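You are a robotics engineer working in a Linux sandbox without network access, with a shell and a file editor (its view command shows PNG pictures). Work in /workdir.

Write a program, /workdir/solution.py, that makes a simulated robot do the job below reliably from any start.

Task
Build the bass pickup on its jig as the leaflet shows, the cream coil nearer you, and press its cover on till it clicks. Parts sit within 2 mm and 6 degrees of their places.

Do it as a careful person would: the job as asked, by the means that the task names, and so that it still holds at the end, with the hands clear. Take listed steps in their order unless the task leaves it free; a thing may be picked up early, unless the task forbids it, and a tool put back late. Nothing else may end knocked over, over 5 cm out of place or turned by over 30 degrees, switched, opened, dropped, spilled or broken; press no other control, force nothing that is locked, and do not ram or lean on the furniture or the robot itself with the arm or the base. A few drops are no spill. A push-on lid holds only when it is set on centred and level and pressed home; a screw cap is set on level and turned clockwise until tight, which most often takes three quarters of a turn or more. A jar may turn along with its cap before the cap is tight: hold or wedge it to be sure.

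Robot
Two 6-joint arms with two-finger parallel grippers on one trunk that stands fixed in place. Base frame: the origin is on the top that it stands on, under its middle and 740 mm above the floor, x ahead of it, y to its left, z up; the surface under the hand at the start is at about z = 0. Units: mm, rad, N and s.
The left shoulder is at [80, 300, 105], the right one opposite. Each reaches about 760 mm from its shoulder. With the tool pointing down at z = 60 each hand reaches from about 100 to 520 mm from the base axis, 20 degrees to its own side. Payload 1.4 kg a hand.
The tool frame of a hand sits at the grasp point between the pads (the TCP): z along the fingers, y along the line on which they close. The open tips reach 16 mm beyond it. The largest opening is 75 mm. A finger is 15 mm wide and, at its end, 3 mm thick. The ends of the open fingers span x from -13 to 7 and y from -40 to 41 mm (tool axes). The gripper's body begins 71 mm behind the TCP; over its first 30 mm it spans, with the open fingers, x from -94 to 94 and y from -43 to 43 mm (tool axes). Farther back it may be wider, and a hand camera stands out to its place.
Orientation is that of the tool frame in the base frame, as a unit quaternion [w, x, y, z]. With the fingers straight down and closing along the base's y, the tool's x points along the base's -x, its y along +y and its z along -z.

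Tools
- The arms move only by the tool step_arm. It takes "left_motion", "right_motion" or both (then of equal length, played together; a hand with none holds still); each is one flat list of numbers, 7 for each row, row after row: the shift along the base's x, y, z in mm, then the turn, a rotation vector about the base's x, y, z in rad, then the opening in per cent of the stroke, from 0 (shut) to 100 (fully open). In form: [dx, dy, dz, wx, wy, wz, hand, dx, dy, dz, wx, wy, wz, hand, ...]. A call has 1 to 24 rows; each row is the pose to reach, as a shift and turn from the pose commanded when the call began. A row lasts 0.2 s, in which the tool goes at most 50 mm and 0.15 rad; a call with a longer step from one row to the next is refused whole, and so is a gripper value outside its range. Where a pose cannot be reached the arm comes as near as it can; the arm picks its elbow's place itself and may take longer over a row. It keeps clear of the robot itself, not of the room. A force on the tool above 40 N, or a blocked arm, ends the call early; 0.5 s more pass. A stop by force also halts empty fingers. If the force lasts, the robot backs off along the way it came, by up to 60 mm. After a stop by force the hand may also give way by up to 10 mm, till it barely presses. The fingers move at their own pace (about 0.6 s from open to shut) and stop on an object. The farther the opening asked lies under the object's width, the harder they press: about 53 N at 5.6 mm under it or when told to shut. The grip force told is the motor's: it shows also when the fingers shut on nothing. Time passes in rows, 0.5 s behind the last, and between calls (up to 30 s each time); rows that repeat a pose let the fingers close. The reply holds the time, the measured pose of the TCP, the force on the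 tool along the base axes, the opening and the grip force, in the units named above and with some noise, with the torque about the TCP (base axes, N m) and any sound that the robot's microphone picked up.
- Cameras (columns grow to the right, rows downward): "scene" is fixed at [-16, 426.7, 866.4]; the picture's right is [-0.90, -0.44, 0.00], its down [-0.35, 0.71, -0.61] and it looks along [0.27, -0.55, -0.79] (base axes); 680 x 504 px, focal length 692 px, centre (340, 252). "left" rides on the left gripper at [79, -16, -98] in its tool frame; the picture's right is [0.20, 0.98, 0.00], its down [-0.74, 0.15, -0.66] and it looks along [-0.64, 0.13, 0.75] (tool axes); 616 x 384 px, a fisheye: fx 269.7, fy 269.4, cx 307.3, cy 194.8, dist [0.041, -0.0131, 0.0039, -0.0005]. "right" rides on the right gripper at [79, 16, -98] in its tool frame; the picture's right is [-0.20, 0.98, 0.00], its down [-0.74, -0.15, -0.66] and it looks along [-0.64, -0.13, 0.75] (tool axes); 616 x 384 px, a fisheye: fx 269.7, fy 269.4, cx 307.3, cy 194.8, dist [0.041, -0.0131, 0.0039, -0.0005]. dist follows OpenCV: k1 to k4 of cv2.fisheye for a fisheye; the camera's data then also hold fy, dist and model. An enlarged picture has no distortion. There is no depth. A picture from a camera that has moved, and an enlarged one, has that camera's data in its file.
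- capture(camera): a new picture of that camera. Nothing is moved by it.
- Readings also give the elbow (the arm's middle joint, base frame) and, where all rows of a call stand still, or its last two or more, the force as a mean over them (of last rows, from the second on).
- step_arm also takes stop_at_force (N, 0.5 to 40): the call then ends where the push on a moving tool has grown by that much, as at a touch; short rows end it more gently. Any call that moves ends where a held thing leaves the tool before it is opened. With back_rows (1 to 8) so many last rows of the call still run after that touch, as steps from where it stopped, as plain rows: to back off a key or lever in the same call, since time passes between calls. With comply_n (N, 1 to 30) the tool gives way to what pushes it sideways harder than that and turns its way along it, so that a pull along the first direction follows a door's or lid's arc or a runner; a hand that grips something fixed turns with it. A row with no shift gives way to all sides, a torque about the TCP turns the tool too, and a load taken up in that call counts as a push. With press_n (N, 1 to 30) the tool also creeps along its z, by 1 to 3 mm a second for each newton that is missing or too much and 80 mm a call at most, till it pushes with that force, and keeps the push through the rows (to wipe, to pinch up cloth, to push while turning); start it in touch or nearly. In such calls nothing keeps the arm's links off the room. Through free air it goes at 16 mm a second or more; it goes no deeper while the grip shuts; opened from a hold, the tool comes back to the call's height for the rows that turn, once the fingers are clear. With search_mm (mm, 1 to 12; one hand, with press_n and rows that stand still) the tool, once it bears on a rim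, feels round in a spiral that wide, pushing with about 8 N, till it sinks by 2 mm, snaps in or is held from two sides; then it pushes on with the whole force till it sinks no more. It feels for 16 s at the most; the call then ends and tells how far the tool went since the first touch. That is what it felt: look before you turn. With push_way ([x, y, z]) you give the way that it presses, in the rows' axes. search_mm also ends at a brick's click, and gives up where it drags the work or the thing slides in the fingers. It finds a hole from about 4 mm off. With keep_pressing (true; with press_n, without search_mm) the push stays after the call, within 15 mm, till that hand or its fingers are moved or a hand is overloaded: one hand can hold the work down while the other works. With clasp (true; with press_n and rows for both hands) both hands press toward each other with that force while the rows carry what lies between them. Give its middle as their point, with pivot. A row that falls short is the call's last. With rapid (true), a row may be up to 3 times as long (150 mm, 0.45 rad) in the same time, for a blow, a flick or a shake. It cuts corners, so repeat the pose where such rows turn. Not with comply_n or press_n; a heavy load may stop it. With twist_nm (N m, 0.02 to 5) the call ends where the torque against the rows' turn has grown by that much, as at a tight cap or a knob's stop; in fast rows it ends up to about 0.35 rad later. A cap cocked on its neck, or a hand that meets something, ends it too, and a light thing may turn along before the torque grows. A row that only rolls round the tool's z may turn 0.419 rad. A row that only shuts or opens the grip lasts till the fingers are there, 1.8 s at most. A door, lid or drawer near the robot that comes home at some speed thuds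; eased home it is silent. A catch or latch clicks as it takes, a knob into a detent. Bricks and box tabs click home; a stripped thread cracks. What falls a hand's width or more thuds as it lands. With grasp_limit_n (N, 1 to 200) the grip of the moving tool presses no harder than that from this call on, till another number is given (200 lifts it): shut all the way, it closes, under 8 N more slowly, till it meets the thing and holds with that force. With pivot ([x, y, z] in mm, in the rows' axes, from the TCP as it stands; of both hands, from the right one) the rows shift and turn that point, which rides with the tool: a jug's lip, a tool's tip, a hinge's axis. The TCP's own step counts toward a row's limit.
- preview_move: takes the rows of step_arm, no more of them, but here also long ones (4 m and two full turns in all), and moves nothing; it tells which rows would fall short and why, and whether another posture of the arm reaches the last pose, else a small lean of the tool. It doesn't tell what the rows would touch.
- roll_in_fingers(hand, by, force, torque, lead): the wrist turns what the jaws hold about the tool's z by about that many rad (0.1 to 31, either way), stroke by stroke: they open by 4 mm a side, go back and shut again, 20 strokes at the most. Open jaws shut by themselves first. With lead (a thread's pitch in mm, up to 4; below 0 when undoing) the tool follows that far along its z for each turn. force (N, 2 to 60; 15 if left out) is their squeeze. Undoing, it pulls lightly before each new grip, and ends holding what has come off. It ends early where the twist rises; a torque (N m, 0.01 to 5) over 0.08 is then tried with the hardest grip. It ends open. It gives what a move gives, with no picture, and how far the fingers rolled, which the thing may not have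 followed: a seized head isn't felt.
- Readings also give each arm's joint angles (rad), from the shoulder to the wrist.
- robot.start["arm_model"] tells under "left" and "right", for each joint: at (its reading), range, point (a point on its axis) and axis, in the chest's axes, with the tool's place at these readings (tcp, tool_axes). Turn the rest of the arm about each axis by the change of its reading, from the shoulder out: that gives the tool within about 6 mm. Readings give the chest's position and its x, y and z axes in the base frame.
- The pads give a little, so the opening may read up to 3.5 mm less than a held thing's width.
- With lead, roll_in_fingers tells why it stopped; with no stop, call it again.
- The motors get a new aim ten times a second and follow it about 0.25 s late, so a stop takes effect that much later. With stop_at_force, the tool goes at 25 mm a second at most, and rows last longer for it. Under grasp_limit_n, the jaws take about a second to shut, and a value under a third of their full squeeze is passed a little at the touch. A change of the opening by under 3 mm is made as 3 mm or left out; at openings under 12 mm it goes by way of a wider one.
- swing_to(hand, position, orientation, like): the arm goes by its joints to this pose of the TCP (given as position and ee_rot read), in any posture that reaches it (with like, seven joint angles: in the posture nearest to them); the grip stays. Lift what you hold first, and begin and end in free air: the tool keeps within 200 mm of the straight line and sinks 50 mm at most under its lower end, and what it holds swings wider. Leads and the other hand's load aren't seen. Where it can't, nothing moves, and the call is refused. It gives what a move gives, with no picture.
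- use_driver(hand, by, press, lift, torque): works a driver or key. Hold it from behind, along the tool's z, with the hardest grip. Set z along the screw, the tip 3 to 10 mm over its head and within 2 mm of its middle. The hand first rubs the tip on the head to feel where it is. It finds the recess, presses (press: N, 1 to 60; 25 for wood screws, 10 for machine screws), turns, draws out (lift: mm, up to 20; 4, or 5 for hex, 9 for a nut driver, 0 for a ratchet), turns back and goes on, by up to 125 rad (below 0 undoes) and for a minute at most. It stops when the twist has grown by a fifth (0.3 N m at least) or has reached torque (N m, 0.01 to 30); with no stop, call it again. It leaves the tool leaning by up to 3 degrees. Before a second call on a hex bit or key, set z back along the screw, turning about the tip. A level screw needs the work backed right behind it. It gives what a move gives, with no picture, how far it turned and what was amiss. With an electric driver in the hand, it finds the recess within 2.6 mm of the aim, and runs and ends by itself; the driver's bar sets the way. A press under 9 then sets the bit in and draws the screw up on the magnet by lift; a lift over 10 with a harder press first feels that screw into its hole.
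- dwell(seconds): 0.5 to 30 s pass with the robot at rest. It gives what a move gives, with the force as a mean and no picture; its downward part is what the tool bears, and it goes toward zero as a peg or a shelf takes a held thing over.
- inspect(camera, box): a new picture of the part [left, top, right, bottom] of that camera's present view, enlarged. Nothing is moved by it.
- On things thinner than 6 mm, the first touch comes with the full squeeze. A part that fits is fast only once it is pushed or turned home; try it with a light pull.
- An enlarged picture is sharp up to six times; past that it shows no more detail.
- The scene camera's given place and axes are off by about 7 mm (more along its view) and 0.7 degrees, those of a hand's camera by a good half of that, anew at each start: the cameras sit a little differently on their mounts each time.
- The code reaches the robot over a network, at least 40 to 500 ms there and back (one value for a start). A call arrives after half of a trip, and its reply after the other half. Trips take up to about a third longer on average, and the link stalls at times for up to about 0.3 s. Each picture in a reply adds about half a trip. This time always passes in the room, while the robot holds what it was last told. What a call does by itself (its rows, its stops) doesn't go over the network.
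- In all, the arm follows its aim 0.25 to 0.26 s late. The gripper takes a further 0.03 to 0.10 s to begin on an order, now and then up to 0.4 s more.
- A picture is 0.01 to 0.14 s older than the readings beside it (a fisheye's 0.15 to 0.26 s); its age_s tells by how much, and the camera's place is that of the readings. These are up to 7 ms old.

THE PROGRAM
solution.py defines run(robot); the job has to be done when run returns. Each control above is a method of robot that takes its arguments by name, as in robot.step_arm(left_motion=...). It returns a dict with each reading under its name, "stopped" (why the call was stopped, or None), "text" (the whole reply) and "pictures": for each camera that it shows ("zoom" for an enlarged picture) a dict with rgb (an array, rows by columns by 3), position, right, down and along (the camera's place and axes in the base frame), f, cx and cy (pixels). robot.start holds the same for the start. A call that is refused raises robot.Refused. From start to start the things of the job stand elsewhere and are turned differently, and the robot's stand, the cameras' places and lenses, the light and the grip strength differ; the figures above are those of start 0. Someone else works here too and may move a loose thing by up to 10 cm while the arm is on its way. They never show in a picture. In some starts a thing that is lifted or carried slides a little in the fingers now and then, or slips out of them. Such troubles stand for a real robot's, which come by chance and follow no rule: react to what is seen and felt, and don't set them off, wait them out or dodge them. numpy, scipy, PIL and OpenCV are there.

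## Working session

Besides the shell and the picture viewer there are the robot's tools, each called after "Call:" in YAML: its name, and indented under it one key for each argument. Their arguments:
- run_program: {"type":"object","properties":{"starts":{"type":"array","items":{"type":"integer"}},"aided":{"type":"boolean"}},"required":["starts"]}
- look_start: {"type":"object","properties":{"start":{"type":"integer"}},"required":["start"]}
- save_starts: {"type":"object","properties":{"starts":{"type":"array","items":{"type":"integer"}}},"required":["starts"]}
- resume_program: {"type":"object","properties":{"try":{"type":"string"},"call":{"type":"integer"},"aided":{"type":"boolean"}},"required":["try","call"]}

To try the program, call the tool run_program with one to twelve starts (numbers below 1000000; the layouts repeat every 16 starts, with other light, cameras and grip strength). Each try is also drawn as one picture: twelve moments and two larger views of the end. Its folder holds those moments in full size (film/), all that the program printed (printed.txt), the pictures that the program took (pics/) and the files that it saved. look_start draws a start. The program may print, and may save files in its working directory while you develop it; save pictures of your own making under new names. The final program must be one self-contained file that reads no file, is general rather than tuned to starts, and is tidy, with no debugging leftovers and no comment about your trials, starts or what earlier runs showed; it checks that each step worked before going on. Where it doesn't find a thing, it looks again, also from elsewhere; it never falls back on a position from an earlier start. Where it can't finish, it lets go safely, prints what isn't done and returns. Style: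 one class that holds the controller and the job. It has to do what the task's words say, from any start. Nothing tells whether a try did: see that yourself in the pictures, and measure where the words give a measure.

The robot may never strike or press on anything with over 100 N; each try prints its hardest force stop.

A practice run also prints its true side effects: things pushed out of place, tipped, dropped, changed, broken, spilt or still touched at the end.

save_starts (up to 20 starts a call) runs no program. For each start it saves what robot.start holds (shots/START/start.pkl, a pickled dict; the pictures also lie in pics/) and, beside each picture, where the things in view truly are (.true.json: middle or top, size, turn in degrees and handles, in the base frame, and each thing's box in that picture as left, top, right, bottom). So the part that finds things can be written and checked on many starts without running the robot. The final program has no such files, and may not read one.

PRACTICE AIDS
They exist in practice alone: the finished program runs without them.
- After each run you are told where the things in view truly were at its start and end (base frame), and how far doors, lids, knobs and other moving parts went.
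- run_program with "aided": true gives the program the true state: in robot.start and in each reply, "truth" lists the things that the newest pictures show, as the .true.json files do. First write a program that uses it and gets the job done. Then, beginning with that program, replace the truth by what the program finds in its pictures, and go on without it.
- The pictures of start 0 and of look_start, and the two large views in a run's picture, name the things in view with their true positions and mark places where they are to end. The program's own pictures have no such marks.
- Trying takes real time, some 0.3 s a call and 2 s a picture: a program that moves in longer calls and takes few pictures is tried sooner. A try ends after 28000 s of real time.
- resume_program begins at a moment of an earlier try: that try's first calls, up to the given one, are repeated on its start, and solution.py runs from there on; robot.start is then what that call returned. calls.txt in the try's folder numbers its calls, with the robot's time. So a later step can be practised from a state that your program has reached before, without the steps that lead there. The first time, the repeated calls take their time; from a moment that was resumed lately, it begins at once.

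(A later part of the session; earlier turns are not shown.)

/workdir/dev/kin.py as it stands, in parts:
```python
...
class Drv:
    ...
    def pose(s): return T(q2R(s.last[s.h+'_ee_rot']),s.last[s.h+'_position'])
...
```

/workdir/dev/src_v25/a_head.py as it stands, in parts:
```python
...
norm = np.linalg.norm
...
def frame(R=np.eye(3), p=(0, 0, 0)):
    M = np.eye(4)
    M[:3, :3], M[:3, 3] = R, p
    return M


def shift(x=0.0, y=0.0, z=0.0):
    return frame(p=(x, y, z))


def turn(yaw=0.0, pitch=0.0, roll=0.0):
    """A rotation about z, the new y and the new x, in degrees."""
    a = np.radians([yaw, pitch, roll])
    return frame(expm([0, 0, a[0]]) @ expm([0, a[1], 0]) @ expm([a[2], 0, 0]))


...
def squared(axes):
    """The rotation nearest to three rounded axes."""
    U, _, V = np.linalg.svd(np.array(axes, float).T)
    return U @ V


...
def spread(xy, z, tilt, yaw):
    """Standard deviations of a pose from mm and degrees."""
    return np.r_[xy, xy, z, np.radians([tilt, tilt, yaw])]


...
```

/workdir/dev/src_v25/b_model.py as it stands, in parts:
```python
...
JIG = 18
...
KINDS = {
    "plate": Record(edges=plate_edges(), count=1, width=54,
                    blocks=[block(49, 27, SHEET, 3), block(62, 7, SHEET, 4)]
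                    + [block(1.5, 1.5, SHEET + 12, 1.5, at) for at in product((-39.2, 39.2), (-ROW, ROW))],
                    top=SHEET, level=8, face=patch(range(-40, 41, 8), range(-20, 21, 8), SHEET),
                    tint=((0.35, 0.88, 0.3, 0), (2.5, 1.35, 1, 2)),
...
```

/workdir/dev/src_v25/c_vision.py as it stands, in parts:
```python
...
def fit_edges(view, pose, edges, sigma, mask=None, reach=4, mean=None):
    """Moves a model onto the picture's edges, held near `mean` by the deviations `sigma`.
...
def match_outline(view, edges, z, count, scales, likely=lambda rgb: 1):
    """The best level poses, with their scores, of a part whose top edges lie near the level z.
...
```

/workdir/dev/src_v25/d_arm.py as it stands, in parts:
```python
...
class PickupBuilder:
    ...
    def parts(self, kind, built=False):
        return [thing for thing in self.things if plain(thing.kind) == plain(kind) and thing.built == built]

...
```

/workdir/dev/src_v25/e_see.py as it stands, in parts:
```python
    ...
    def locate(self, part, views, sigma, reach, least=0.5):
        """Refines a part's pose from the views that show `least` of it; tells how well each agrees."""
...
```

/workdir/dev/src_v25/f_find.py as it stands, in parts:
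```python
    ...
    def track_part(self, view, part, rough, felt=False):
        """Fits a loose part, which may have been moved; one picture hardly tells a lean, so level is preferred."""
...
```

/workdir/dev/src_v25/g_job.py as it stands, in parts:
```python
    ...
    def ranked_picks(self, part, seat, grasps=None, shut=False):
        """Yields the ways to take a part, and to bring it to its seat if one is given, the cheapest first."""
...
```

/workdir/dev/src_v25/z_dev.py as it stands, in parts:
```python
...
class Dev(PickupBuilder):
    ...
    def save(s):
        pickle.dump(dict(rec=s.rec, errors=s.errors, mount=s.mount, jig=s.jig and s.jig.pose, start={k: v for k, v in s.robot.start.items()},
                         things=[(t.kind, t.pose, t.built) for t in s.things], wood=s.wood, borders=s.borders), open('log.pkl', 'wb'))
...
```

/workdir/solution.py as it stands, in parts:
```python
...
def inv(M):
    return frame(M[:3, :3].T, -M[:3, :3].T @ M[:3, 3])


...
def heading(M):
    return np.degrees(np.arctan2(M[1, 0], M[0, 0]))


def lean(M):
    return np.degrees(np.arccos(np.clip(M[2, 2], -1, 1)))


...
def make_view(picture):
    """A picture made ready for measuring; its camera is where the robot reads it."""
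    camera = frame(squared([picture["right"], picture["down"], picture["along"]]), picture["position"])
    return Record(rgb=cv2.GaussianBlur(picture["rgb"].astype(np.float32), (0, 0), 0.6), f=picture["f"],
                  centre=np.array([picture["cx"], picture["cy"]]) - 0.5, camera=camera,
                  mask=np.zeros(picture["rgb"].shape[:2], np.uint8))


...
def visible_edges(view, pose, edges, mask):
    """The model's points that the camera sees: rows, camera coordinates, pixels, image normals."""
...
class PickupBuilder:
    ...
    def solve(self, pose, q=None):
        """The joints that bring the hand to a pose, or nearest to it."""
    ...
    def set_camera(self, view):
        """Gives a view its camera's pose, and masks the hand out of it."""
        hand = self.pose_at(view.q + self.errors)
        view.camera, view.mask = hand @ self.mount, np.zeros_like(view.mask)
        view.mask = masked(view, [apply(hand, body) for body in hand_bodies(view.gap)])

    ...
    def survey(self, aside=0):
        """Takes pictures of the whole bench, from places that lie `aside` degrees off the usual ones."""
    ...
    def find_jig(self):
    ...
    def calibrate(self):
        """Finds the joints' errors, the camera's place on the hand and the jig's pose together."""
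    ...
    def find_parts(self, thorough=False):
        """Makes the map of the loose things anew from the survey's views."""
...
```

```bash
cd /workdir && python3 - <<'E'
from PIL import Image
import glob,os
F=sorted(glob.glob('runs/048_start212/pics/*_zoom.png'),key=lambda f:int(os.path.basename(f).split('_')[0]))
print([os.path.basename(f)[:-9] for f in F[:45]])
sel=[F[k] for k in (0,1,2,3,4,5,6,7,8,9,10,11,12,13,17,18)]
W=390
s=Image.new('RGB',(W*4,W*4))
for k,f in enumerate(sel): s.paste(Image.open(f).convert('RGB').resize((W,W)),(k%4*W,k//4*W))
s.save('v/s.png')
E
cat dev/off.py | head -60; sed -n '/^SURVEY/,/^class/p' solution.py; cat runs/048_start212/pics/005_zoom.json | head -c 900; head -50 runs/048_start212/calls.txt | tr '\n' ';'
```

```text
['005', '007', '010', '012', '014', '017', '020', '022', '025', '027', '030', '032', '035', '037', '039', '042', '044', '047', '049', '051', '053', '057', '060', '062', '064', '067', '069', '072', '074', '077', '079', '081', '084', '086', '088', '091', '093', '095', '098', '101', '105', '108', '110', '112', '114']
import sys,time,pickle; sys.path.insert(0,'/workdir/dev')
from data import *
exec(open('/workdir/dev/src/a_head.py').read())
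np.set_printoptions(precision=2,suppress=True,linewidth=200)
CAL=pickle.load(open('/workdir/dev/t4.pkl','rb'));TR=pickle.load(open('/workdir/dev/truth.pkl','rb'))
def hand_bodies(w):
    sec=[((-5.5,5.8),2.8,0),((-30,6),7.7,-29),((-60,6.3),19,-56),((-97,7),27,-70),((-97,8),28,-82)]
    o=[]
    for s in (-1,1):
        P=[[(x,s*(w/2+v),z) for x in xs for v in (0,t)] for xs,t,z in sec]
        o+=[np.array(a+b) for a,b in zip(P,P[1:])]
    return o+[np.array(list(product((-92,9),(-45,45),(-75,-100))),float)]
def views(s,kinds=('survey',)):
    st,log=load(s);L=[l for l in log if l.get('kind') in('survey','cal')];x,m,jig,cams=CAL[s];o=[]
    for l,c in zip(L,cams):
        if l['kind'] not in kinds: continue
        v=make_view(l['pic']);v.camera=c;v.mask=masked(v,[apply(c@inv(m),b) for b in hand_bodies(0)]);o.append(v)
    return o,jig
def draw(v,items,k=1):
    im=cv2.resize(v.rgb[:,:,::-1].astype(np.uint8),None,fx=k,fy=k,interpolation=cv2.INTER_CUBIC)
    for P,E,col in items:
        if callable(E): E=E(inv(P)@v.camera)
        for p in visible_edges(v,P,E,v.mask)[2]: cv2.circle(im,tuple(np.rint(((p+.5)*k-.5)*16).astype(int)),12,col,-1,cv2.LINE_AA,4)
    return im
def mosaic(V,z=8):
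    g=np.stack(np.meshgrid(np.arange(220,-500,-1.),np.arange(620,-70,-1.),[z]),-1)[:,:,0][...,[1,0,2]];best=np.zeros(g.shape[:2]);im=np.zeros(g.shape,np.uint8)
    for v in V:
        u=pixels(v,g).astype(np.float32);d=norm(g-v.camera[:3,3],axis=2);w=in_sight(v.mask,u)*(apply(inv(v.camera),g)[...,2]>1)*v.camera[2,3]/d**3
        c=cv2.remap(v.rgb,u[...,0],u[...,1],cv2.INTER_LINEAR);im[w>best]=c[w>best];best=np.maximum(best,w)
    return im[:,:,::-1]
SURVEY = ((290, -20, -75, 10, 170), (410, 0, 0, 10, 135), (425, 22, -45, 12, 125), (440, 42, -75, 10, 135),
          (370, 40, -75, 10, 170), (370, 62, -75, 0, 120), (400, 60, 75, 10, 150), (210, 30, 0, 0, 150),
          (170, 50, 45, 0, 135), (170, 85, -75, 10, 150), (150, 120, -75, 10, 150), (210, -10, 0, 0, 150))

# Round a place: the hand's distance from it and its height, and its yaw, pitch and roll.
ROUND = ((25, 80, -45, 0, 0), (25, 65, 0, 0, 0), (10, 65, 45, -15, 0),
         (15, 65, 90, 0, 0), (15, 65, 130, 0, -10), (-45, 62, 20, 0, 0))


def lying_grasp(tilt, along=16):
    """A grasp of a lying pole with the fingers' end on the ground, `tilt` degrees off the pole's axis."""
    return inv(shift(5.6 * np.cos(np.radians(tilt)) - 4.4, 0, along) @ turn(0, tilt) @ DOWN)


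def end_grasp(tilt, beside):
    """A grasp of a lying pole by its ends, with the fingers `beside` its axis."""
    ground = shift(-4.4, 0, 12) @ turn(0, 90) @ turn(90)
    return inv(ground @ shift(beside, 0, 5.6 * np.sin(np.radians(tilt))) @ turn(0, -tilt) @ DOWN)


class PickupBuilder:
{"position": [337.5, -315.1, 279.5], "right": [0.9462, -0.2774, 0.1663], "down": [-0.316, -0.6837, 0.6579], "along": [-0.0688, -0.675, -0.7345], "f": 325.7, "cx": 306.1, "cy": 399.2, "age_s": 0.203}1 2.0 s step_arm;2 3.5 s step_arm;3 6.9 s step_arm;4 7.0 s inspect;5 10.6 s step_arm;6 10.7 s inspect;7 12.7 s step_arm;8 12.8 s inspect;9 14.8 s step_arm;10 14.9 s inspect;11 16.4 s step_arm;12 16.5 s inspect;13 18.5 s step_arm;14 18.6 s inspect;15 23.6 s step_arm;16 23.7 s inspect;17 27.6 s step_arm;18 27.8 s inspect;19 30.5 s step_arm;20 30.6 s inspect;21 34.2 s step_arm;22 34.3 s inspect;23 36.2 s step_arm;24 36.4 s inspect;25 39.9 s step_arm;26 40.0 s inspect;27 45.7 s step_arm;28 45.8 s inspect;29 48.1 s step_arm;30 48.2 s inspect;31 50.6 s step_arm;32 50.8 s inspect;33 53.2 s step_arm;34 53.3 s inspect;35 55.6 s step_arm;36 55.7 s inspect;37 59.7 s step_arm;38 59.9 s inspect;39 61.4 s step_arm;40 61.5 s inspect;41 63.1 s step_arm;42 63.3 s inspect;43 64.6 s step_arm;44 64.7 s inspect;45 95.3 s step_arm;46 99.6 s step_arm;47 99.7 s inspect;48 103.3 s step_arm;49 103.4 s inspect;50 105.5 s step_arm;
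```

View /workdir/v/s.png

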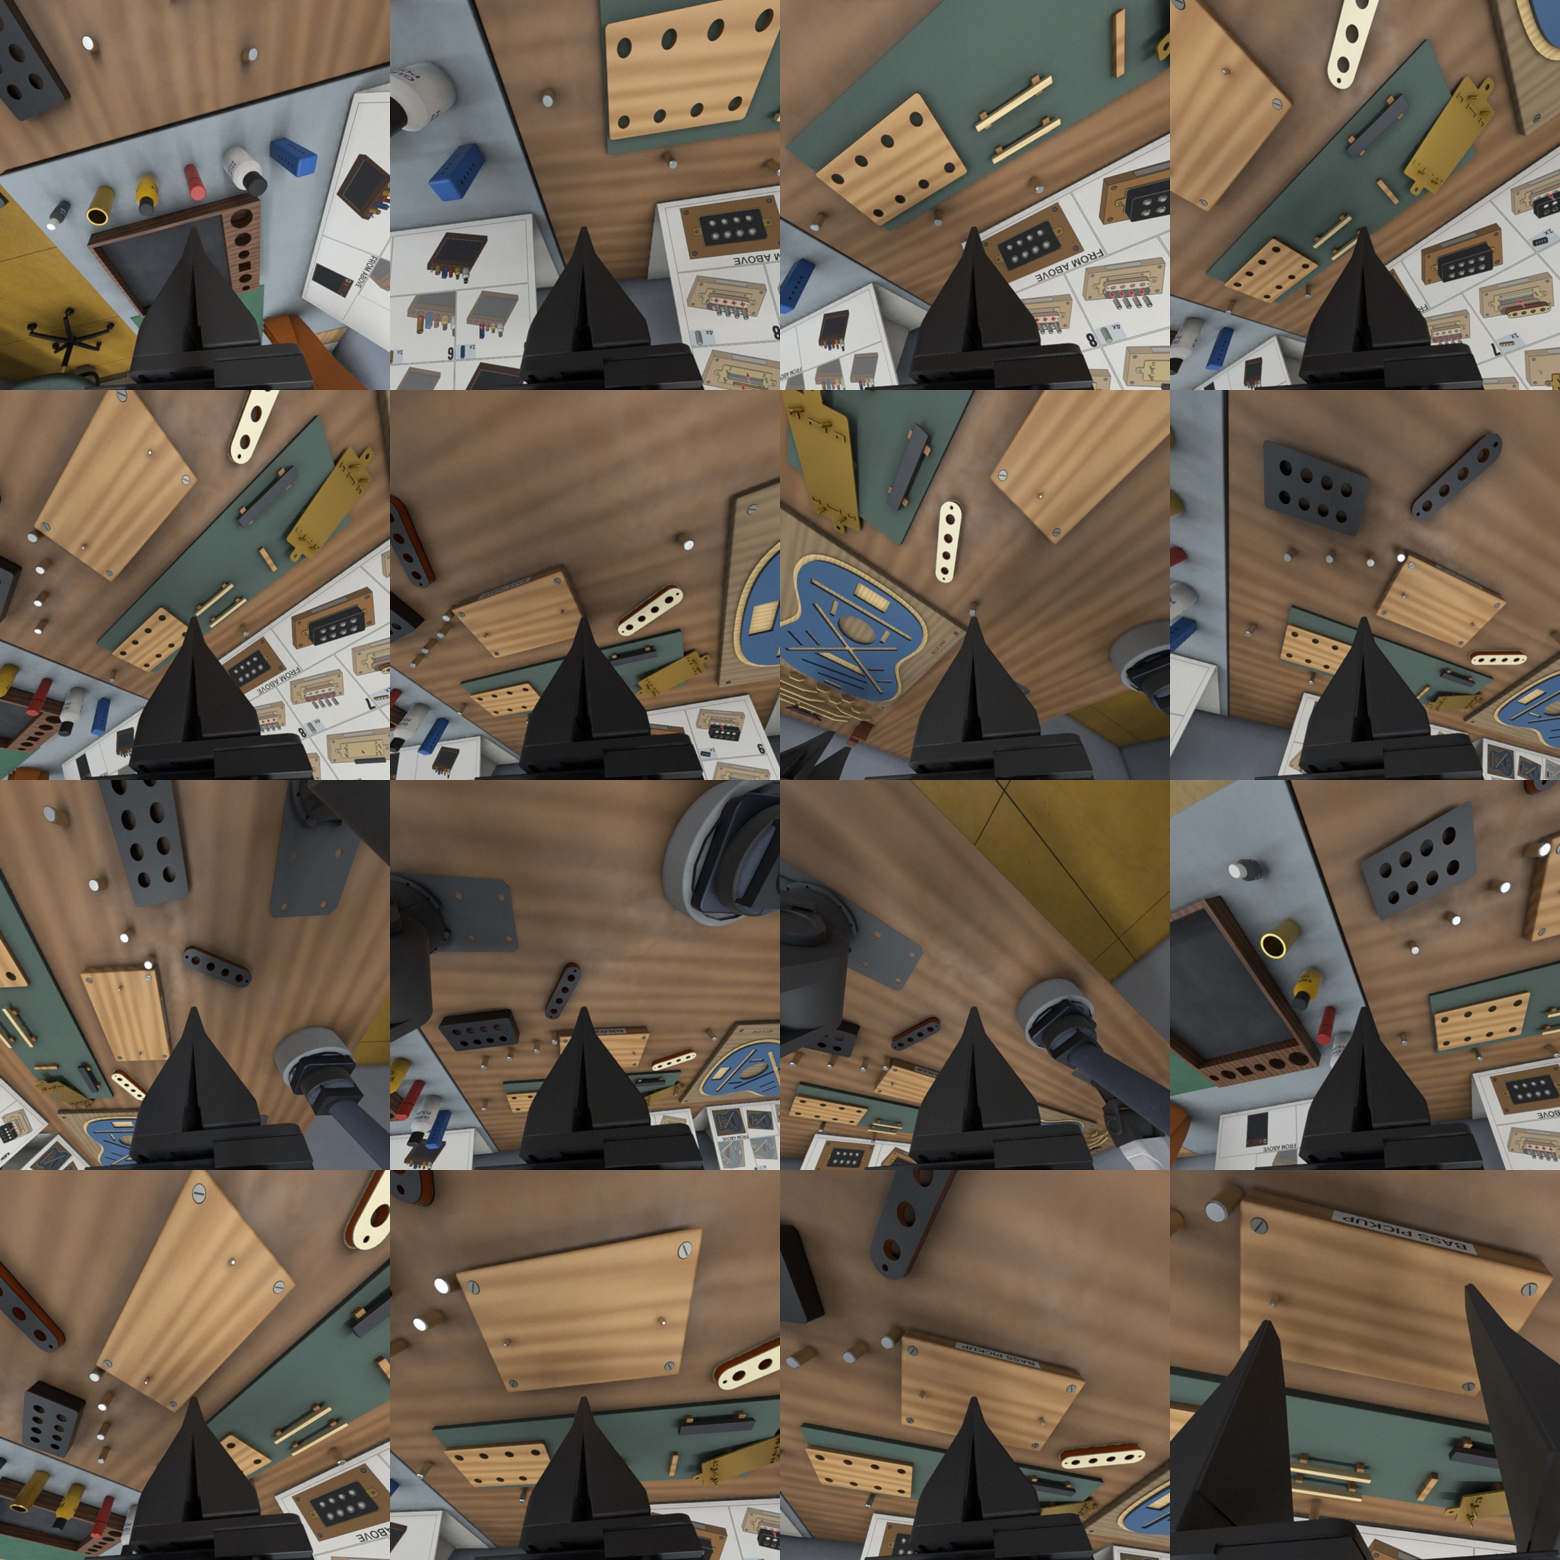

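Call:
save_starts:
  starts: [212]

```text
shots/212: start.pkl, pics/000_scene.true.json, pics/000_right.true.json, pics/000_left.true.json
```

```bash
cd /workdir && cat > dev/rp.py <<'E'
import sys,glob,os,json,pickle,time
import numpy as np
from PIL import Image
src=os.environ.get('SRC','/workdir/solution.py')
exec(open(src).read())
np.set_printoptions(precision=2,suppress=True,linewidth=200)
class Rob:
    class Refused(Exception): pass
    def __init__(s,st): s.start=st
    def preview_move(s,**k): return {'text':'ok'}
class Off(PickupBuilder):
    def __init__(s,run,start):
        st=pickle.load(open(f'/workdir/shots/{start}/start.pkl','rb'))
        super().__init__(Rob(st)); s.mount0=s.mount.copy(); s.k=0
        s.F=sorted(glob.glob(f'/workdir/runs/{run}_start{start}/pics/*_zoom.png'),key=lambda f:int(os.path.basename(f).split('_')[0]))
    def load(s,k,gap=0):
        f=s.F[k]; j=json.load(open(f[:-3]+'json')); j['rgb']=np.array(Image.open(f).convert('RGB'))
        v=make_view(j); read=v.camera@inv(s.mount0); v.q=s.solve(read); v.gap=gap; s.set_camera(v); v.name=os.path.basename(f); return v
    def look(s,box=None):
        v=s.load(s.k,s.gap); s.k+=1; s.q=v.q; return v
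    def travel(s,p): pass
    def rise(s): pass
    def route(s,*a): return True
    def set_opening(s,w,**k): s.gap=w
def draw(v,items,k=1):
    im=cv2.resize(v.rgb[:,:,::-1].astype(np.uint8),None,fx=k,fy=k,interpolation=cv2.INTER_CUBIC)
    for P,E,col in items:
        for p in visible_edges(v,P,E,v.mask)[2]: cv2.circle(im,tuple(np.rint(((p+.5)*k-.5)*16).astype(int)),16,col,-1,cv2.LINE_AA,4)
    return im
def P(p): return f"{p[:3,3]} h{heading(p):.0f} lean{lean(p):.1f}"
E
cat > dev/rp1.py <<'E'
exec(open('/workdir/dev/rp.py').read())
s=Off('048',212); s.survey(); s.find_jig(); s.calibrate(); print(s.k,np.degrees(s.errors),P(s.jig.pose))
t=time.time(); s.find_parts(); print(time.time()-t)
for t in s.things: print(t.kind,P(t.pose),round(t.rating,2))
pickle.dump((s.errors,s.mount,s.jig,s.things,s.wood,s.borders,s.views),open('/tmp/212.pkl','wb'))
E
sed -n '/^def make_view/,/^# Where/p' solution.py | head -270
```

```text
def make_view(picture):
    """A picture made ready for measuring; its camera is where the robot reads it."""
    camera = frame(squared([picture["right"], picture["down"], picture["along"]]), picture["position"])
    return Record(rgb=cv2.GaussianBlur(picture["rgb"].astype(np.float32), (0, 0), 0.6), f=picture["f"],
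                  centre=np.array([picture["cx"], picture["cy"]]) - 0.5, camera=camera,
                  mask=np.zeros(picture["rgb"].shape[:2], np.uint8))


def project(view, points):
    """Pixels of points that are given in the camera's frame."""
    return view.f * points[..., :2] / np.maximum(points[..., 2:], 1) + view.centre


def pixels(view, points):
    return project(view, apply(inv(view.camera), points))


def on_plane(view, pixel, z):
    ray = np.r_[(pixel - view.centre) / view.f, 1] @ view.camera[:3, :3].T
    return view.camera[:3, 3] + ray * (z - view.camera[2, 3]) / min(ray[2], -0.05)


def masked(view, bodies, margin=3):
    """The view's mask with the outlines of these convex bodies added."""
    mask = view.mask.copy()
    for body in bodies:
        hull = cv2.convexHull(np.rint(np.clip(pixels(view, body), -3000, 3000)).astype(np.int32))
        cv2.fillConvexPoly(mask, hull, 1)
        cv2.polylines(mask, [hull], True, 1, 2 * margin)
    return mask


def in_sight(mask, u):
    size = np.array(mask.shape[::-1])
    cell = np.clip(np.rint(u), 0, size - 1).astype(int)
    return ((u > 3) & (u < size - 4)).all(-1) & (mask[cell[..., 1], cell[..., 0]] == 0)


def visible_edges(view, pose, edges, mask):
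    """The model's points that the camera sees: rows, camera coordinates, pixels, image normals."""
    seen = inv(view.camera) @ pose
    X = apply(seen, edges[:, :3])
    u = project(view, X)
    along = project(view, X + 0.05 * edges[:, 3:6] @ seen[:3, :3].T) - u
    along /= norm(along, axis=1, keepdims=True) + 1e-12
    eye = inv(seen)[:3, 3] - edges[:, :3]
    facing = (eye * edges[:, 6:9]).sum(1) / norm(eye, axis=1)
    ok = in_sight(mask, u) & ((edges[:, 9] == TOP) | (facing > 0.15))
    return edges[ok], X[ok], u[ok], np.c_[along[:, 1], -along[:, 0]][ok]


def nearest_edges(view, u, normals, reach):
    """How far along its normal each pixel lies from the likeliest edge, and a weight for it."""
    steps = np.arange(-np.ceil(2.5 * reach + 2), np.ceil(2.5 * reach + 2) + 0.01, 0.5)
    along = np.c_[-normals[:, 1], normals[:, 0]]
    profile = 0
    for side in (-1.5, 0, 1.5):
        xy = (u[:, None] + side * along[:, None] + steps[None, :, None] * normals[:, None]).astype(np.float32)
        profile = profile + cv2.remap(view.rgb, xy[..., 0], xy[..., 1], cv2.INTER_CUBIC,
                                      borderMode=cv2.BORDER_REPLICATE) / 3
    slope = norm(profile[:, 2:] - profile[:, :-2], axis=2)
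    contrast = slope[:, 1:-1] * 8 / np.sqrt(np.maximum(profile[:, 2:-2].mean(2), 0) + 6)
    peak = (slope[:, 1:-1] >= slope[:, :-2]) & (slope[:, 1:-1] > slope[:, 2:]) & (contrast > 2)
    steps = steps[2:-2]
    score = peak * np.sqrt(np.minimum(contrast, 25)) * np.exp(-0.5 * (steps / (1.3 * reach)) ** 2)
    best, rows = score.argmax(1), np.arange(len(u))
    a, b, c = (slope[rows, best + k] for k in range(3))
    gap = steps[best] + 0.25 * np.clip((a - c) / np.minimum(a - 2 * b + c, -1e-6), -1, 1)
    return gap, peak[rows, best] * contrast[rows, best] / (contrast[rows, best] + 4)


def fit_edges(view, pose, edges, sigma, mask=None, reach=4, mean=None):
    """Moves a model onto the picture's edges, held near `mean` by the deviations `sigma`.

    The result tells the pose, the share of the visible model that lies on edges, the number of
    visible points, and the information that the picture gave about the pose.
    """
    mask = view.mask if mask is None else mask
    mean = pose if mean is None else mean
    prior = np.diag(1 / sigma ** 2)
    for scale in [s for s in (12, 9, 6, 4, 3, 2, 1.5, 1, 1, 0.8) if s <= reach]:
        model, X, u, normals = visible_edges(view, pose, edges, mask)
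        if len(u) < 8:
            return Record(pose=pose, share=0.0, count=0, information=prior * 0)
        gap, weight = nearest_edges(view, u, normals, scale)
        pull = np.c_[normals, -(normals * X[:, :2]).sum(1) / X[:, 2]] * view.f / X[:, 2:]
        pull = pull @ view.camera[:3, :3].T @ pose[:3, :3]
        J = np.c_[pull, np.cross(model[:, :3], pull)]
        home, step = offset(pose, mean), np.zeros(6)
        for _ in range(4):
            w = weight / (1 + ((gap - J @ step) / (0.6 * scale)) ** 2) ** 2 / scale ** 2
            information = (J.T * w) @ J
            step = np.linalg.solve(information + prior, (J.T * w) @ gap + prior @ home)
        pose = nudge(pose, step)
    share = np.average((weight > 0) & (np.abs(gap - J @ step) < 1), weights=1 - 0.75 * model[:, 9])
    return Record(pose=pose, share=share, count=len(u), information=information)


def directions(rgb, blur):
    """Edge directions as complex numbers of twice the normal's angle; strong edges reach 1."""
    tone = np.sqrt(rgb + 6) * 16
    detail = cv2.GaussianBlur(tone, (0, 0), 0.7) - 0.9 * cv2.GaussianBlur(tone, (0, 0), 2.5)
    slope = (cv2.Sobel(detail, -1, 1, 0) + 1j * cv2.Sobel(detail, -1, 0, 1)) / 8
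    field = (slope ** 2).sum(2)
    field /= np.abs(field) + 4
    return cv2.GaussianBlur(field.real.copy(), (0, 0), blur) + 1j * cv2.GaussianBlur(field.imag.copy(), (0, 0), blur)


def slide_onto(view, pose, edges, mask, radius, scales=(1,)):
    """The pose, moved across the line of sight by up to `radius` pixels, that best meets edges."""
    field = directions(view.rgb, 1.5) * (mask == 0)
    grid = np.arange(-radius, radius + 1, 2)
    moves = np.array(list(product(grid, grid)))
    eye, options = view.camera[:3, 3], []
    for scale in scales:
        near = frame(pose[:3, :3], eye + (pose[:3, 3] - eye) / scale)
        _, _, u, normals = visible_edges(view, near, edges, mask)
        if len(u) < 8:
            continue
        cells = np.clip(np.rint(u).astype(int) + moves[:, None], 0, np.array(mask.shape[::-1]) - 1)
        score = (field[cells[..., 1], cells[..., 0]] @ (normals[:, 0] - 1j * normals[:, 1]) ** 2).real / len(u)
        depth = apply(inv(view.camera), near[:3, 3])[2]
        options.append((score.max(), shift(*view.camera[:3, :2] @ moves[score.argmax()] * depth / view.f) @ near))
    return max(options, key=lambda option: option[0])[1] if options else pose


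def fit_around(view, pose, edges, sigma, reach):
    """Fits a model where it is expected and, if that leaves doubt, a little way around."""
    fit = fit_edges(view, pose, edges, sigma, reach=reach)
    if fit.share < 0.8:
        other = fit_edges(view, slide_onto(view, pose, edges, view.mask, 30), edges, sigma, reach=3)
        fit = other if other.share > fit.share + 0.05 else fit
    return fit


def plan_view(view, z, size=480):
    """The view as a map of the level z at 1 mm a pixel: its corner, its tones, where it is valid."""
    ahead = on_plane(view, view.centre - [0, 0.2 * view.f], z)
    corner = np.r_[ahead[:2] - size / 2, z]
    grid = np.stack(np.meshgrid(np.arange(size), np.arange(size), [0]), -1)[:, :, 0] + corner
    u = pixels(view, grid).astype(np.float32)
    density = view.f / norm(ahead - view.camera[:3, 3])
    rgb = cv2.GaussianBlur(view.rgb, (0, 0), 0.4 * density) if density > 1.6 else view.rgb
    plan = cv2.remap(rgb, u[..., 0], u[..., 1], cv2.INTER_LINEAR, borderMode=cv2.BORDER_REPLICATE)
    return corner, plan, in_sight(view.mask, u)


def match_outline(view, edges, z, count, scales, likely=lambda rgb: 1):
    """The best level poses, with their scores, of a part whose top edges lie near the level z.

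    `likely` tells from the colours where its middle can be.
    """
    top = edges[edges[:, 9] == TOP]
    corner, plan, valid = plan_view(view, z)
    spectrum = fft.fft2(directions(plan, 1.6) * valid)
    best, choice = np.zeros(valid.shape), np.zeros(valid.shape, int)
    trials = list(product(range(0, 180, 5), scales))
    for k, (yaw, scale) in enumerate(trials):
        spin = np.exp(1j * np.radians(yaw))
        points = (top[:, 0] + 1j * top[:, 1]) * spin * scale
        stencil = np.zeros(valid.shape, np.complex64)
        np.add.at(stencil, (np.rint(points.imag).astype(int), np.rint(points.real).astype(int)),
                  ((top[:, 6] + 1j * top[:, 7]) * spin) ** 2 / len(top))
        score = fft.ifft2(spectrum * fft.fft2(stencil).conj()).real
        choice[score > best] = k
        best = np.maximum(best, score)
    best *= likely(plan)
    found, eye = [], view.camera[:3, 3]
    for _ in range(count):
        row, column = np.unravel_index(best.argmax(), best.shape)
        yaw, scale = trials[choice[row, column]]
        middle = eye + (corner + [column, row, 0] - eye) / scale
        found.append((best[row, column], shift(*middle) @ turn(yaw) @ shift(z=-np.median(top[:, 2]))))
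        cv2.circle(best, (int(column), int(row)), 14, 0, -1)
    return found


def weight_of(information, floor):
    """A matrix that whitens a pose's misfit, which is never trusted beyond the deviations `floor`."""
    variance = np.linalg.inv(information + np.eye(6) * 1e-3) + np.diag(floor ** 2)
    return np.linalg.cholesky(np.linalg.inv(variance)).T


def colour_at(view, points):
    """The middle colour of the points that are in sight."""
    u = pixels(view, points)
    cells = np.rint(u[in_sight(view.mask, u)]).astype(int)
    return np.median(view.rgb[cells[:, 1], cells[:, 0]], axis=0) + 1 if len(cells) else np.full(3, np.nan)


def overhead(views, grid, feature):
    """A feature of the colours at a grid of points, from the views that look down on them most steeply."""
    total, weight = np.zeros(grid.shape[:2]), np.full(grid.shape[:2], 1e-3)
    for view in views:
        X = apply(inv(view.camera), grid)
        u = project(view, X).astype(np.float32)
        seen = cv2.GaussianBlur(cv2.erode(in_sight(view.mask, u).astype(np.float32), np.ones((9, 9))), (0, 0), 2)
        w = seen * ((view.camera[2, 3] - grid[..., 2]) / norm(X, axis=2)) ** 5
        total += w * cv2.remap(feature(view.rgb), u[..., 0], u[..., 1], cv2.INTER_LINEAR)
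        weight += w
    return (total / weight).astype(np.float32), np.minimum(10 * weight, 1)


def stands_out(image, yaw, half):
    """How much brighter than all its sides a pole's end, or a stripe of this half length, is at each pixel."""
    x, y = np.meshgrid(np.arange(-22, 23), np.arange(-22, 23))
    along, across = x * np.cos(yaw) + y * np.sin(yaw), y * np.cos(yaw) - x * np.sin(yaw)
    beyond = np.abs(along) - half
    gap = np.hypot(np.maximum(beyond, 0), across)

    def mean(region):
        return cv2.filter2D(image, -1, (region / region.sum()).astype(np.float32))

    ends = beyond > np.abs(across)
    sides = (ends & (along > 0), ends & (along < 0), ~ends & (across >= 0), ~ends & (across <= 0))
    around = np.array([mean(side & (gap > 6.5) & (gap < 9.5)) for side in sides])
    inside = np.minimum(mean((gap < 3.2) & (along >= 0)), mean((gap < 3.2) & (along <= 0)))
    return inside - (around.max(0) + around.mean(0)) / 2


# ---------------------------------------------------------------------------- the robot

DOWN = np.diag([-1.0, 1, -1, 1])
TIP = shift(z=16)
JOINTS = [0, 1, 3, 4, 5, 6]
WIDE, CLOSE, FINGERS = [130, 0, 486, 300], [170, 45, 446, 300], [180, 80, 436, 330]
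TILTS = (0, 10, 18, 25, 32, 39, 45, -10, -20, -28)
CRUISE = 56
GIVE = 0.055
TRAIL = 11
ON_ITS_SIDE = 4.55

# A fading shake of the joints that frees them from their friction and play.
SHAKE = np.outer([1, -0.8, 0.6, -0.45, 0.3, -0.2, 0.1, 0], [6, -6, 6, -10, 10, 12]) / 1000

# Radius and bearing from the shoulder, yaw and outward tilt of the tool, and its height.
SURVEY = ((290, -20, -75, 10, 170), (410, 0, 0, 10, 135), (425, 22, -45, 12, 125), (440, 42, -75, 10, 135),
          (370, 40, -75, 10, 170), (370, 62, -75, 0, 120), (400, 60, 75, 10, 150), (210, 30, 0, 0, 150),
          (170, 50, 45, 0, 135), (170, 85, -75, 10, 150), (150, 120, -75, 10, 150), (210, -10, 0, 0, 150))

# Round a place: the hand's distance from it and its height, and its yaw, pitch and roll.
ROUND = ((25, 80, -45, 0, 0), (25, 65, 0, 0, 0), (10, 65, 45, -15, 0),
         (15, 65, 90, 0, 0), (15, 65, 130, 0, -10), (-45, 62, 20, 0, 0))


def lying_grasp(tilt, along=16):
    """A grasp of a lying pole with the fingers' end on the ground, `tilt` degrees off the pole's axis."""
    return inv(shift(5.6 * np.cos(np.radians(tilt)) - 4.4, 0, along) @ turn(0, tilt) @ DOWN)


def end_grasp(tilt, beside):
    """A grasp of a lying pole by its ends, with the fingers `beside` its axis."""
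    ground = shift(-4.4, 0, 12) @ turn(0, 90) @ turn(90)
    return inv(ground @ shift(beside, 0, 5.6 * np.sin(np.radians(tilt))) @ turn(0, -tilt) @ DOWN)


class PickupBuilder:
    """Moves the right arm, keeps a map of the bench and builds the pickup."""

    class Setback(Exception):
        """A step went wrong in a way that may allow another attempt."""

    class Blocked(Setback):
        """The fingers did not get at a part."""

    def __init__(self, robot):
        self.robot = robot
        self.troubles = (self.Setback, robot.Refused, ValueError)
        self.reading = robot.start
        model = robot.start["arm_model"]["right"]
```

```bash
cd /workdir && cat >> dev/rp1.py <<'E'
pl=s.parts('plate')[0]
pick=next(s.ranked_picks(pl,s.jig.pose@shift(z=JIG)),None); print('pick',pick and (pick.cost,P(pick.hand),pick.gap))
ims=[]
for k in (21,22,40,41,42,60):
    v=s.load(k,70); print(v.name,(v.camera@inv(s.mount))[:3,3])
    fit=s.track_part(v,pl,True); print('  ',fit.share,fit.count,P(fit.pose))
    ims.append(draw(v,[(pl.pose,KINDS['plate'].edges,(0,0,255)),(fit.pose,KINDS['plate'].edges,(0,255,0))]))
cv2.imwrite('/workdir/v/s.png',np.vstack([np.hstack(ims[:3]),np.hstack(ims[3:])]))
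E
time python3 dev/rp1.py; cat shots/212/pics/000_scene.true.json | head -c 700
```

```text
21 [ 0.    0.35  0.18  1.3   0.78 -4.12] [263.67 -85.43   0.  ] h-90 lean0.0
24.838413953781128
bench [  0.   0. -50.] h0 lean0.0 0
trunk [0. 0. 0.] h0 lean0.0 0
shoulder [  59.9 -300.1    0. ] h0 lean0.0 0
jig [263.67 -85.43   0.  ] h-90 lean0.0 0
mat [412.9 -87.6   0. ] h-91 lean0.0 0
plate [440.48  80.88   8.88] h108 lean7.9 0.19
cover [ 203.01 -274.26   -0.55] h96 lean0.4 0.57
black coil [ 145.   -153.95    1.35] h155 lean0.9 0.7
cream coil [307.47  66.74   3.76] h115 lean0.6 0.53
magnet [373.1   31.99  14.29] h89 lean0.1 0.66
spacer [426.19 -87.25  14.74] h89 lean1.0 0.74
spacer [460.22 -87.77  14.3 ] h89 lean1.5 0.72
pole [ 222.9 -169.1    0. ] h0 lean0.0 0.7
pole [236.9 113.9   0. ] h0 lean0.0 0.58
pole [ 241.9 -198.1    0. ] h0 lean0.0 0.57
pole [ 273.9 -289.1    0. ] h0 lean0.0 0.57
pole [ 256.9 -244.1    0. ] h0 lean0.0 0.54
pole [514.9 -90.1   0. ] h0 lean0.0 0.51
pole [ 411.9 -327.1    0. ] h0 lean0.0 0.47
pole [ 486.9 -212.1    0. ] h0 lean0.0 0.42
pole [-40.1  56.9   0. ] h0 lean0.0 0.21
pole [ -23.61 -339.59    4.75] h135 lean90.0 0.18
pole [ 124.9 -356.1    0. ] h0 lean0.0 0.18
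pick (np.float64(7.482490824738959), '[443.19  72.63  11.87] h106 lean159.4', 70)
057_zoom.png [ 333.5  -397.91  169.25]
   0.0 0 [440.48  80.88   8.88] h108 lean7.9
060_zoom.png [ 470.95 -299.98  136.71]
   0.0 0 [440.48  80.88   8.88] h108 lean7.9
105_zoom.png [ 328.28 -401.65  170.95]
   0.0 0 [440.48  80.88   8.88] h108 lean7.9
108_zoom.png [ 467.24 -299.02  134.91]
   0.0 0 [440.48  80.88   8.88] h108 lean7.9
110_zoom.png [ 453.37 -142.68  126.81]
   0.9661016949152542 57 [440.1   84.65   5.34] h105 lean9.0
151_zoom.png [ 465.47 -232.43  125.48]
   0.0 0 [440.48  80.88   8.88] h108 lean7.9
{"time_s": 0.0, "things": [{"name": "base plate", "centre": [439.0, 87.0, 19.0], "size": [124.0, 54.0, 14.0], "yaw": -74.0, "tilt": 10, "foot_top_z": [0.0, 38.0], "box": [200, 313, 246, 371]}, {"name": "bar magnet", "centre": [374.0, 36.0, 18.0], "size": [68.0, 12.0, 6.0], "yaw": -90.0, "tilt": 0, "foot_top_z": [15.0, 21.0], "box": [254, 328, 291, 366]}, {"name": "maple spacer", "centre": [463.0, -82.0, 18.0], "size": [68.0, 5.0, 6.0], "yaw": -90.0, "tilt": 0, "foot_top_z": [15.0, 21.0], "box": [261, 252, 291, 283]}, {"name": "maple spacer", "centre": [429.0, -82.0, 18.0], "size": [68.0, 5.0, 6.0], "yaw": -90.0, "tilt": 0, "foot_top_z": [15.0, 21.0], "box": [278, 262, 308, 293]}, {"name": "creal	0m33.556s
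user	0m33.395s
sys	0m1.356s
```

View /workdir/v/s.png

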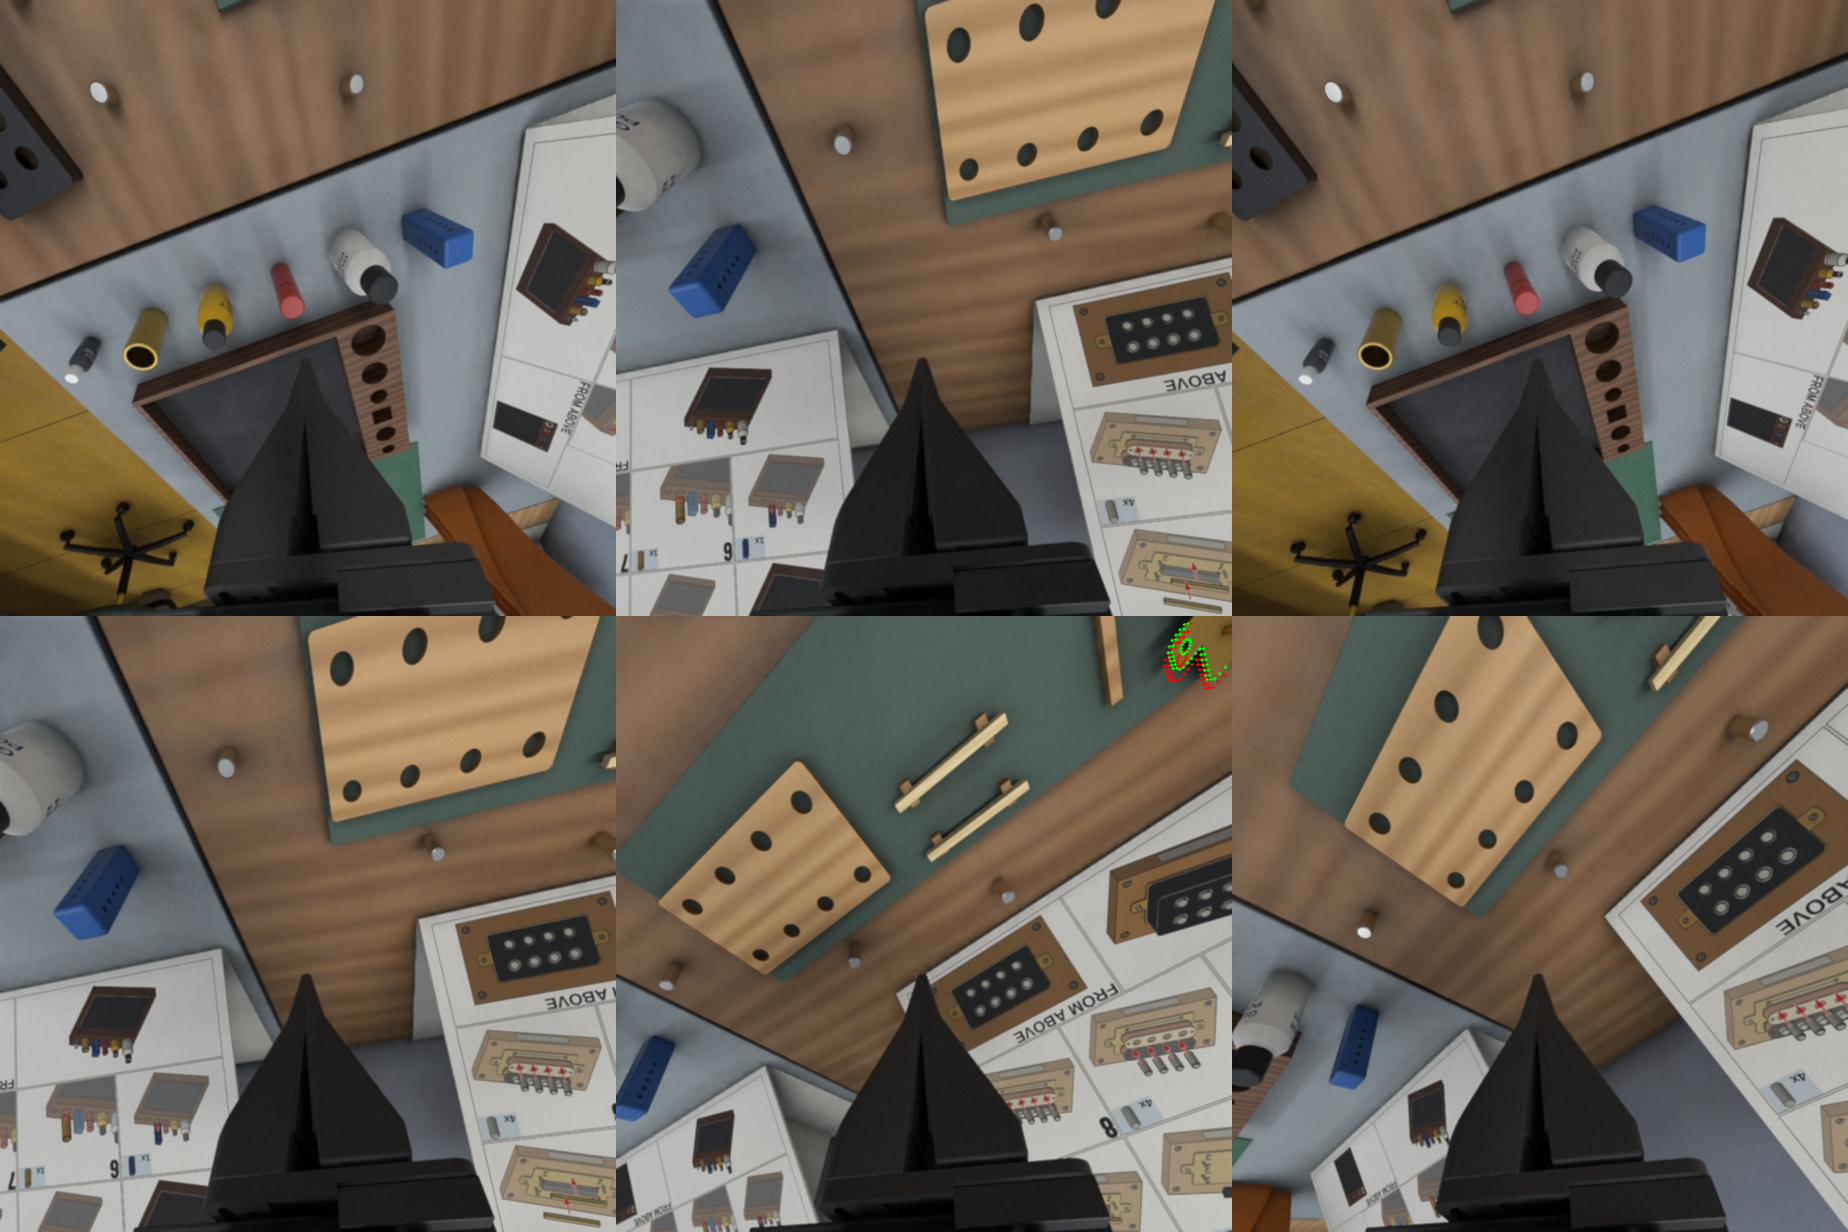

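```bash
cd /workdir && cat > dev/rp2.py <<'E'
exec(open('/workdir/dev/rp.py').read())
s=Off('048',212)
s.errors,s.mount,s.jig,s.things,s.wood,s.borders,s.views=pickle.load(open('/tmp/212.pkl','rb'))
s.jig=s.parts('jig',True)[0]
pl=s.parts('plate')[0]; p0=pl.pose.copy()
near=[]
for k,f in enumerate(s.F):
    j=json.load(open(f[:-3]+'json')); cam=frame(squared([j["right"],j["down"],j["along"]]),j["position"]); h=cam@inv(s.mount0)
    if norm(h[:2,3]-p0[:2,3])<70 and h[2,3]<100: near.append(k); print(k,os.path.basename(f),P(h),j['f'])
ims=[]
for k in near[:12]:
    v=s.load(k,70); pl.pose=p0
    fit=s.track_part(v,pl,True); print(k,'  ',round(fit.share,2),fit.count,P(fit.pose))
    ims.append(cv2.resize(draw(v,[(pl.pose,KINDS['plate'].edges,(0,0,255)),(fit.pose,KINDS['plate'].edges,(0,255,0))]),(460,460)))
ims+=[ims[0]*0]*12
cv2.imwrite('/workdir/v/s.png',np.vstack([np.hstack(ims[4*r:4*r+4]) for r in range(3)]))
for v in s.views:
    for sc,pose in match_outline(v,KINDS['plate'].edges,8,3,(0.98,1.04)):
        if norm(pose[:2,3]-p0[:2,3])<30: 
            f=max((fit_edges(v,pose@turn(0,*t),KINDS['plate'].edges,spread(4,6,6,3)) for t in [(0,0),(10,0),(-10,0),(0,12),(0,-12)]),key=lambda f:f.share)
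            print(v.name,round(sc,2),P(pose),'->',round(f.share,2),f.count,P(f.pose))
pl.pose=p0
for i in range(3): print(np.array(s.locate(pl,s.views,spread(2,3,3,1.5),4)),P(pl.pose))
E
time python3 dev/rp2.py
```

```text
39 101_zoom.png [440.76  67.05  62.97] h-80 lean149.3 325.7
112 269_zoom.png [438.39  78.9   59.33] h107 lean160.4 325.7
271 624_zoom.png [427.11  97.36  61.11] h-79 lean143.0 325.7
272 626_zoom.png [431.73 105.16  29.57] h-80 lean142.9 496.8
388 876_zoom.png [442.98 113.64  64.13] h-112 lean144.2 325.7
39    0.98 180 [444.29  86.85  22.27] h105 lean8.7
112    1.0 154 [434.88  81.8   10.26] h106 lean10.6
271    0.4 180 [441.36  77.77  11.47] h108 lean9.2
272    0.56 178 [439.93  82.5   14.62] h107 lean8.5
388    0.92 208 [438.06  81.18  12.63] h106 lean9.3
012_zoom.png 0.48 [444.46  81.53   1.16] h110 lean0.0 -> 0.73 198 [440.56  80.73   7.73] h109 lean5.1
014_zoom.png 0.4 [445.77  84.99   0.48] h110 lean0.0 -> 0.7 199 [444.8   83.19   2.33] h111 lean4.1
017_zoom.png 0.25 [436.6   82.35  14.48] h120 lean0.0 -> 0.73 204 [437.51  81.05  13.39] h120 lean4.5
020_zoom.png 0.36 [445.79  90.92   0.86] h110 lean0.0 -> 0.69 173 [445.38  91.46   1.89] h109 lean4.7
[0.91 0.89 0.89 0.43 0.79 0.87 0.69] [438.49  80.83  11.14] h106 lean9.6
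[0.94 0.94 0.93 0.38 0.88 0.88 0.82] [437.77  80.73  11.65] h106 lean10.0
[0.94 0.94 0.93 0.39 0.87 0.87 0.83] [437.63  80.71  11.8 ] h105 lean10.0
real	0m5.902s
user	0m5.977s
sys	0m0.152s
```

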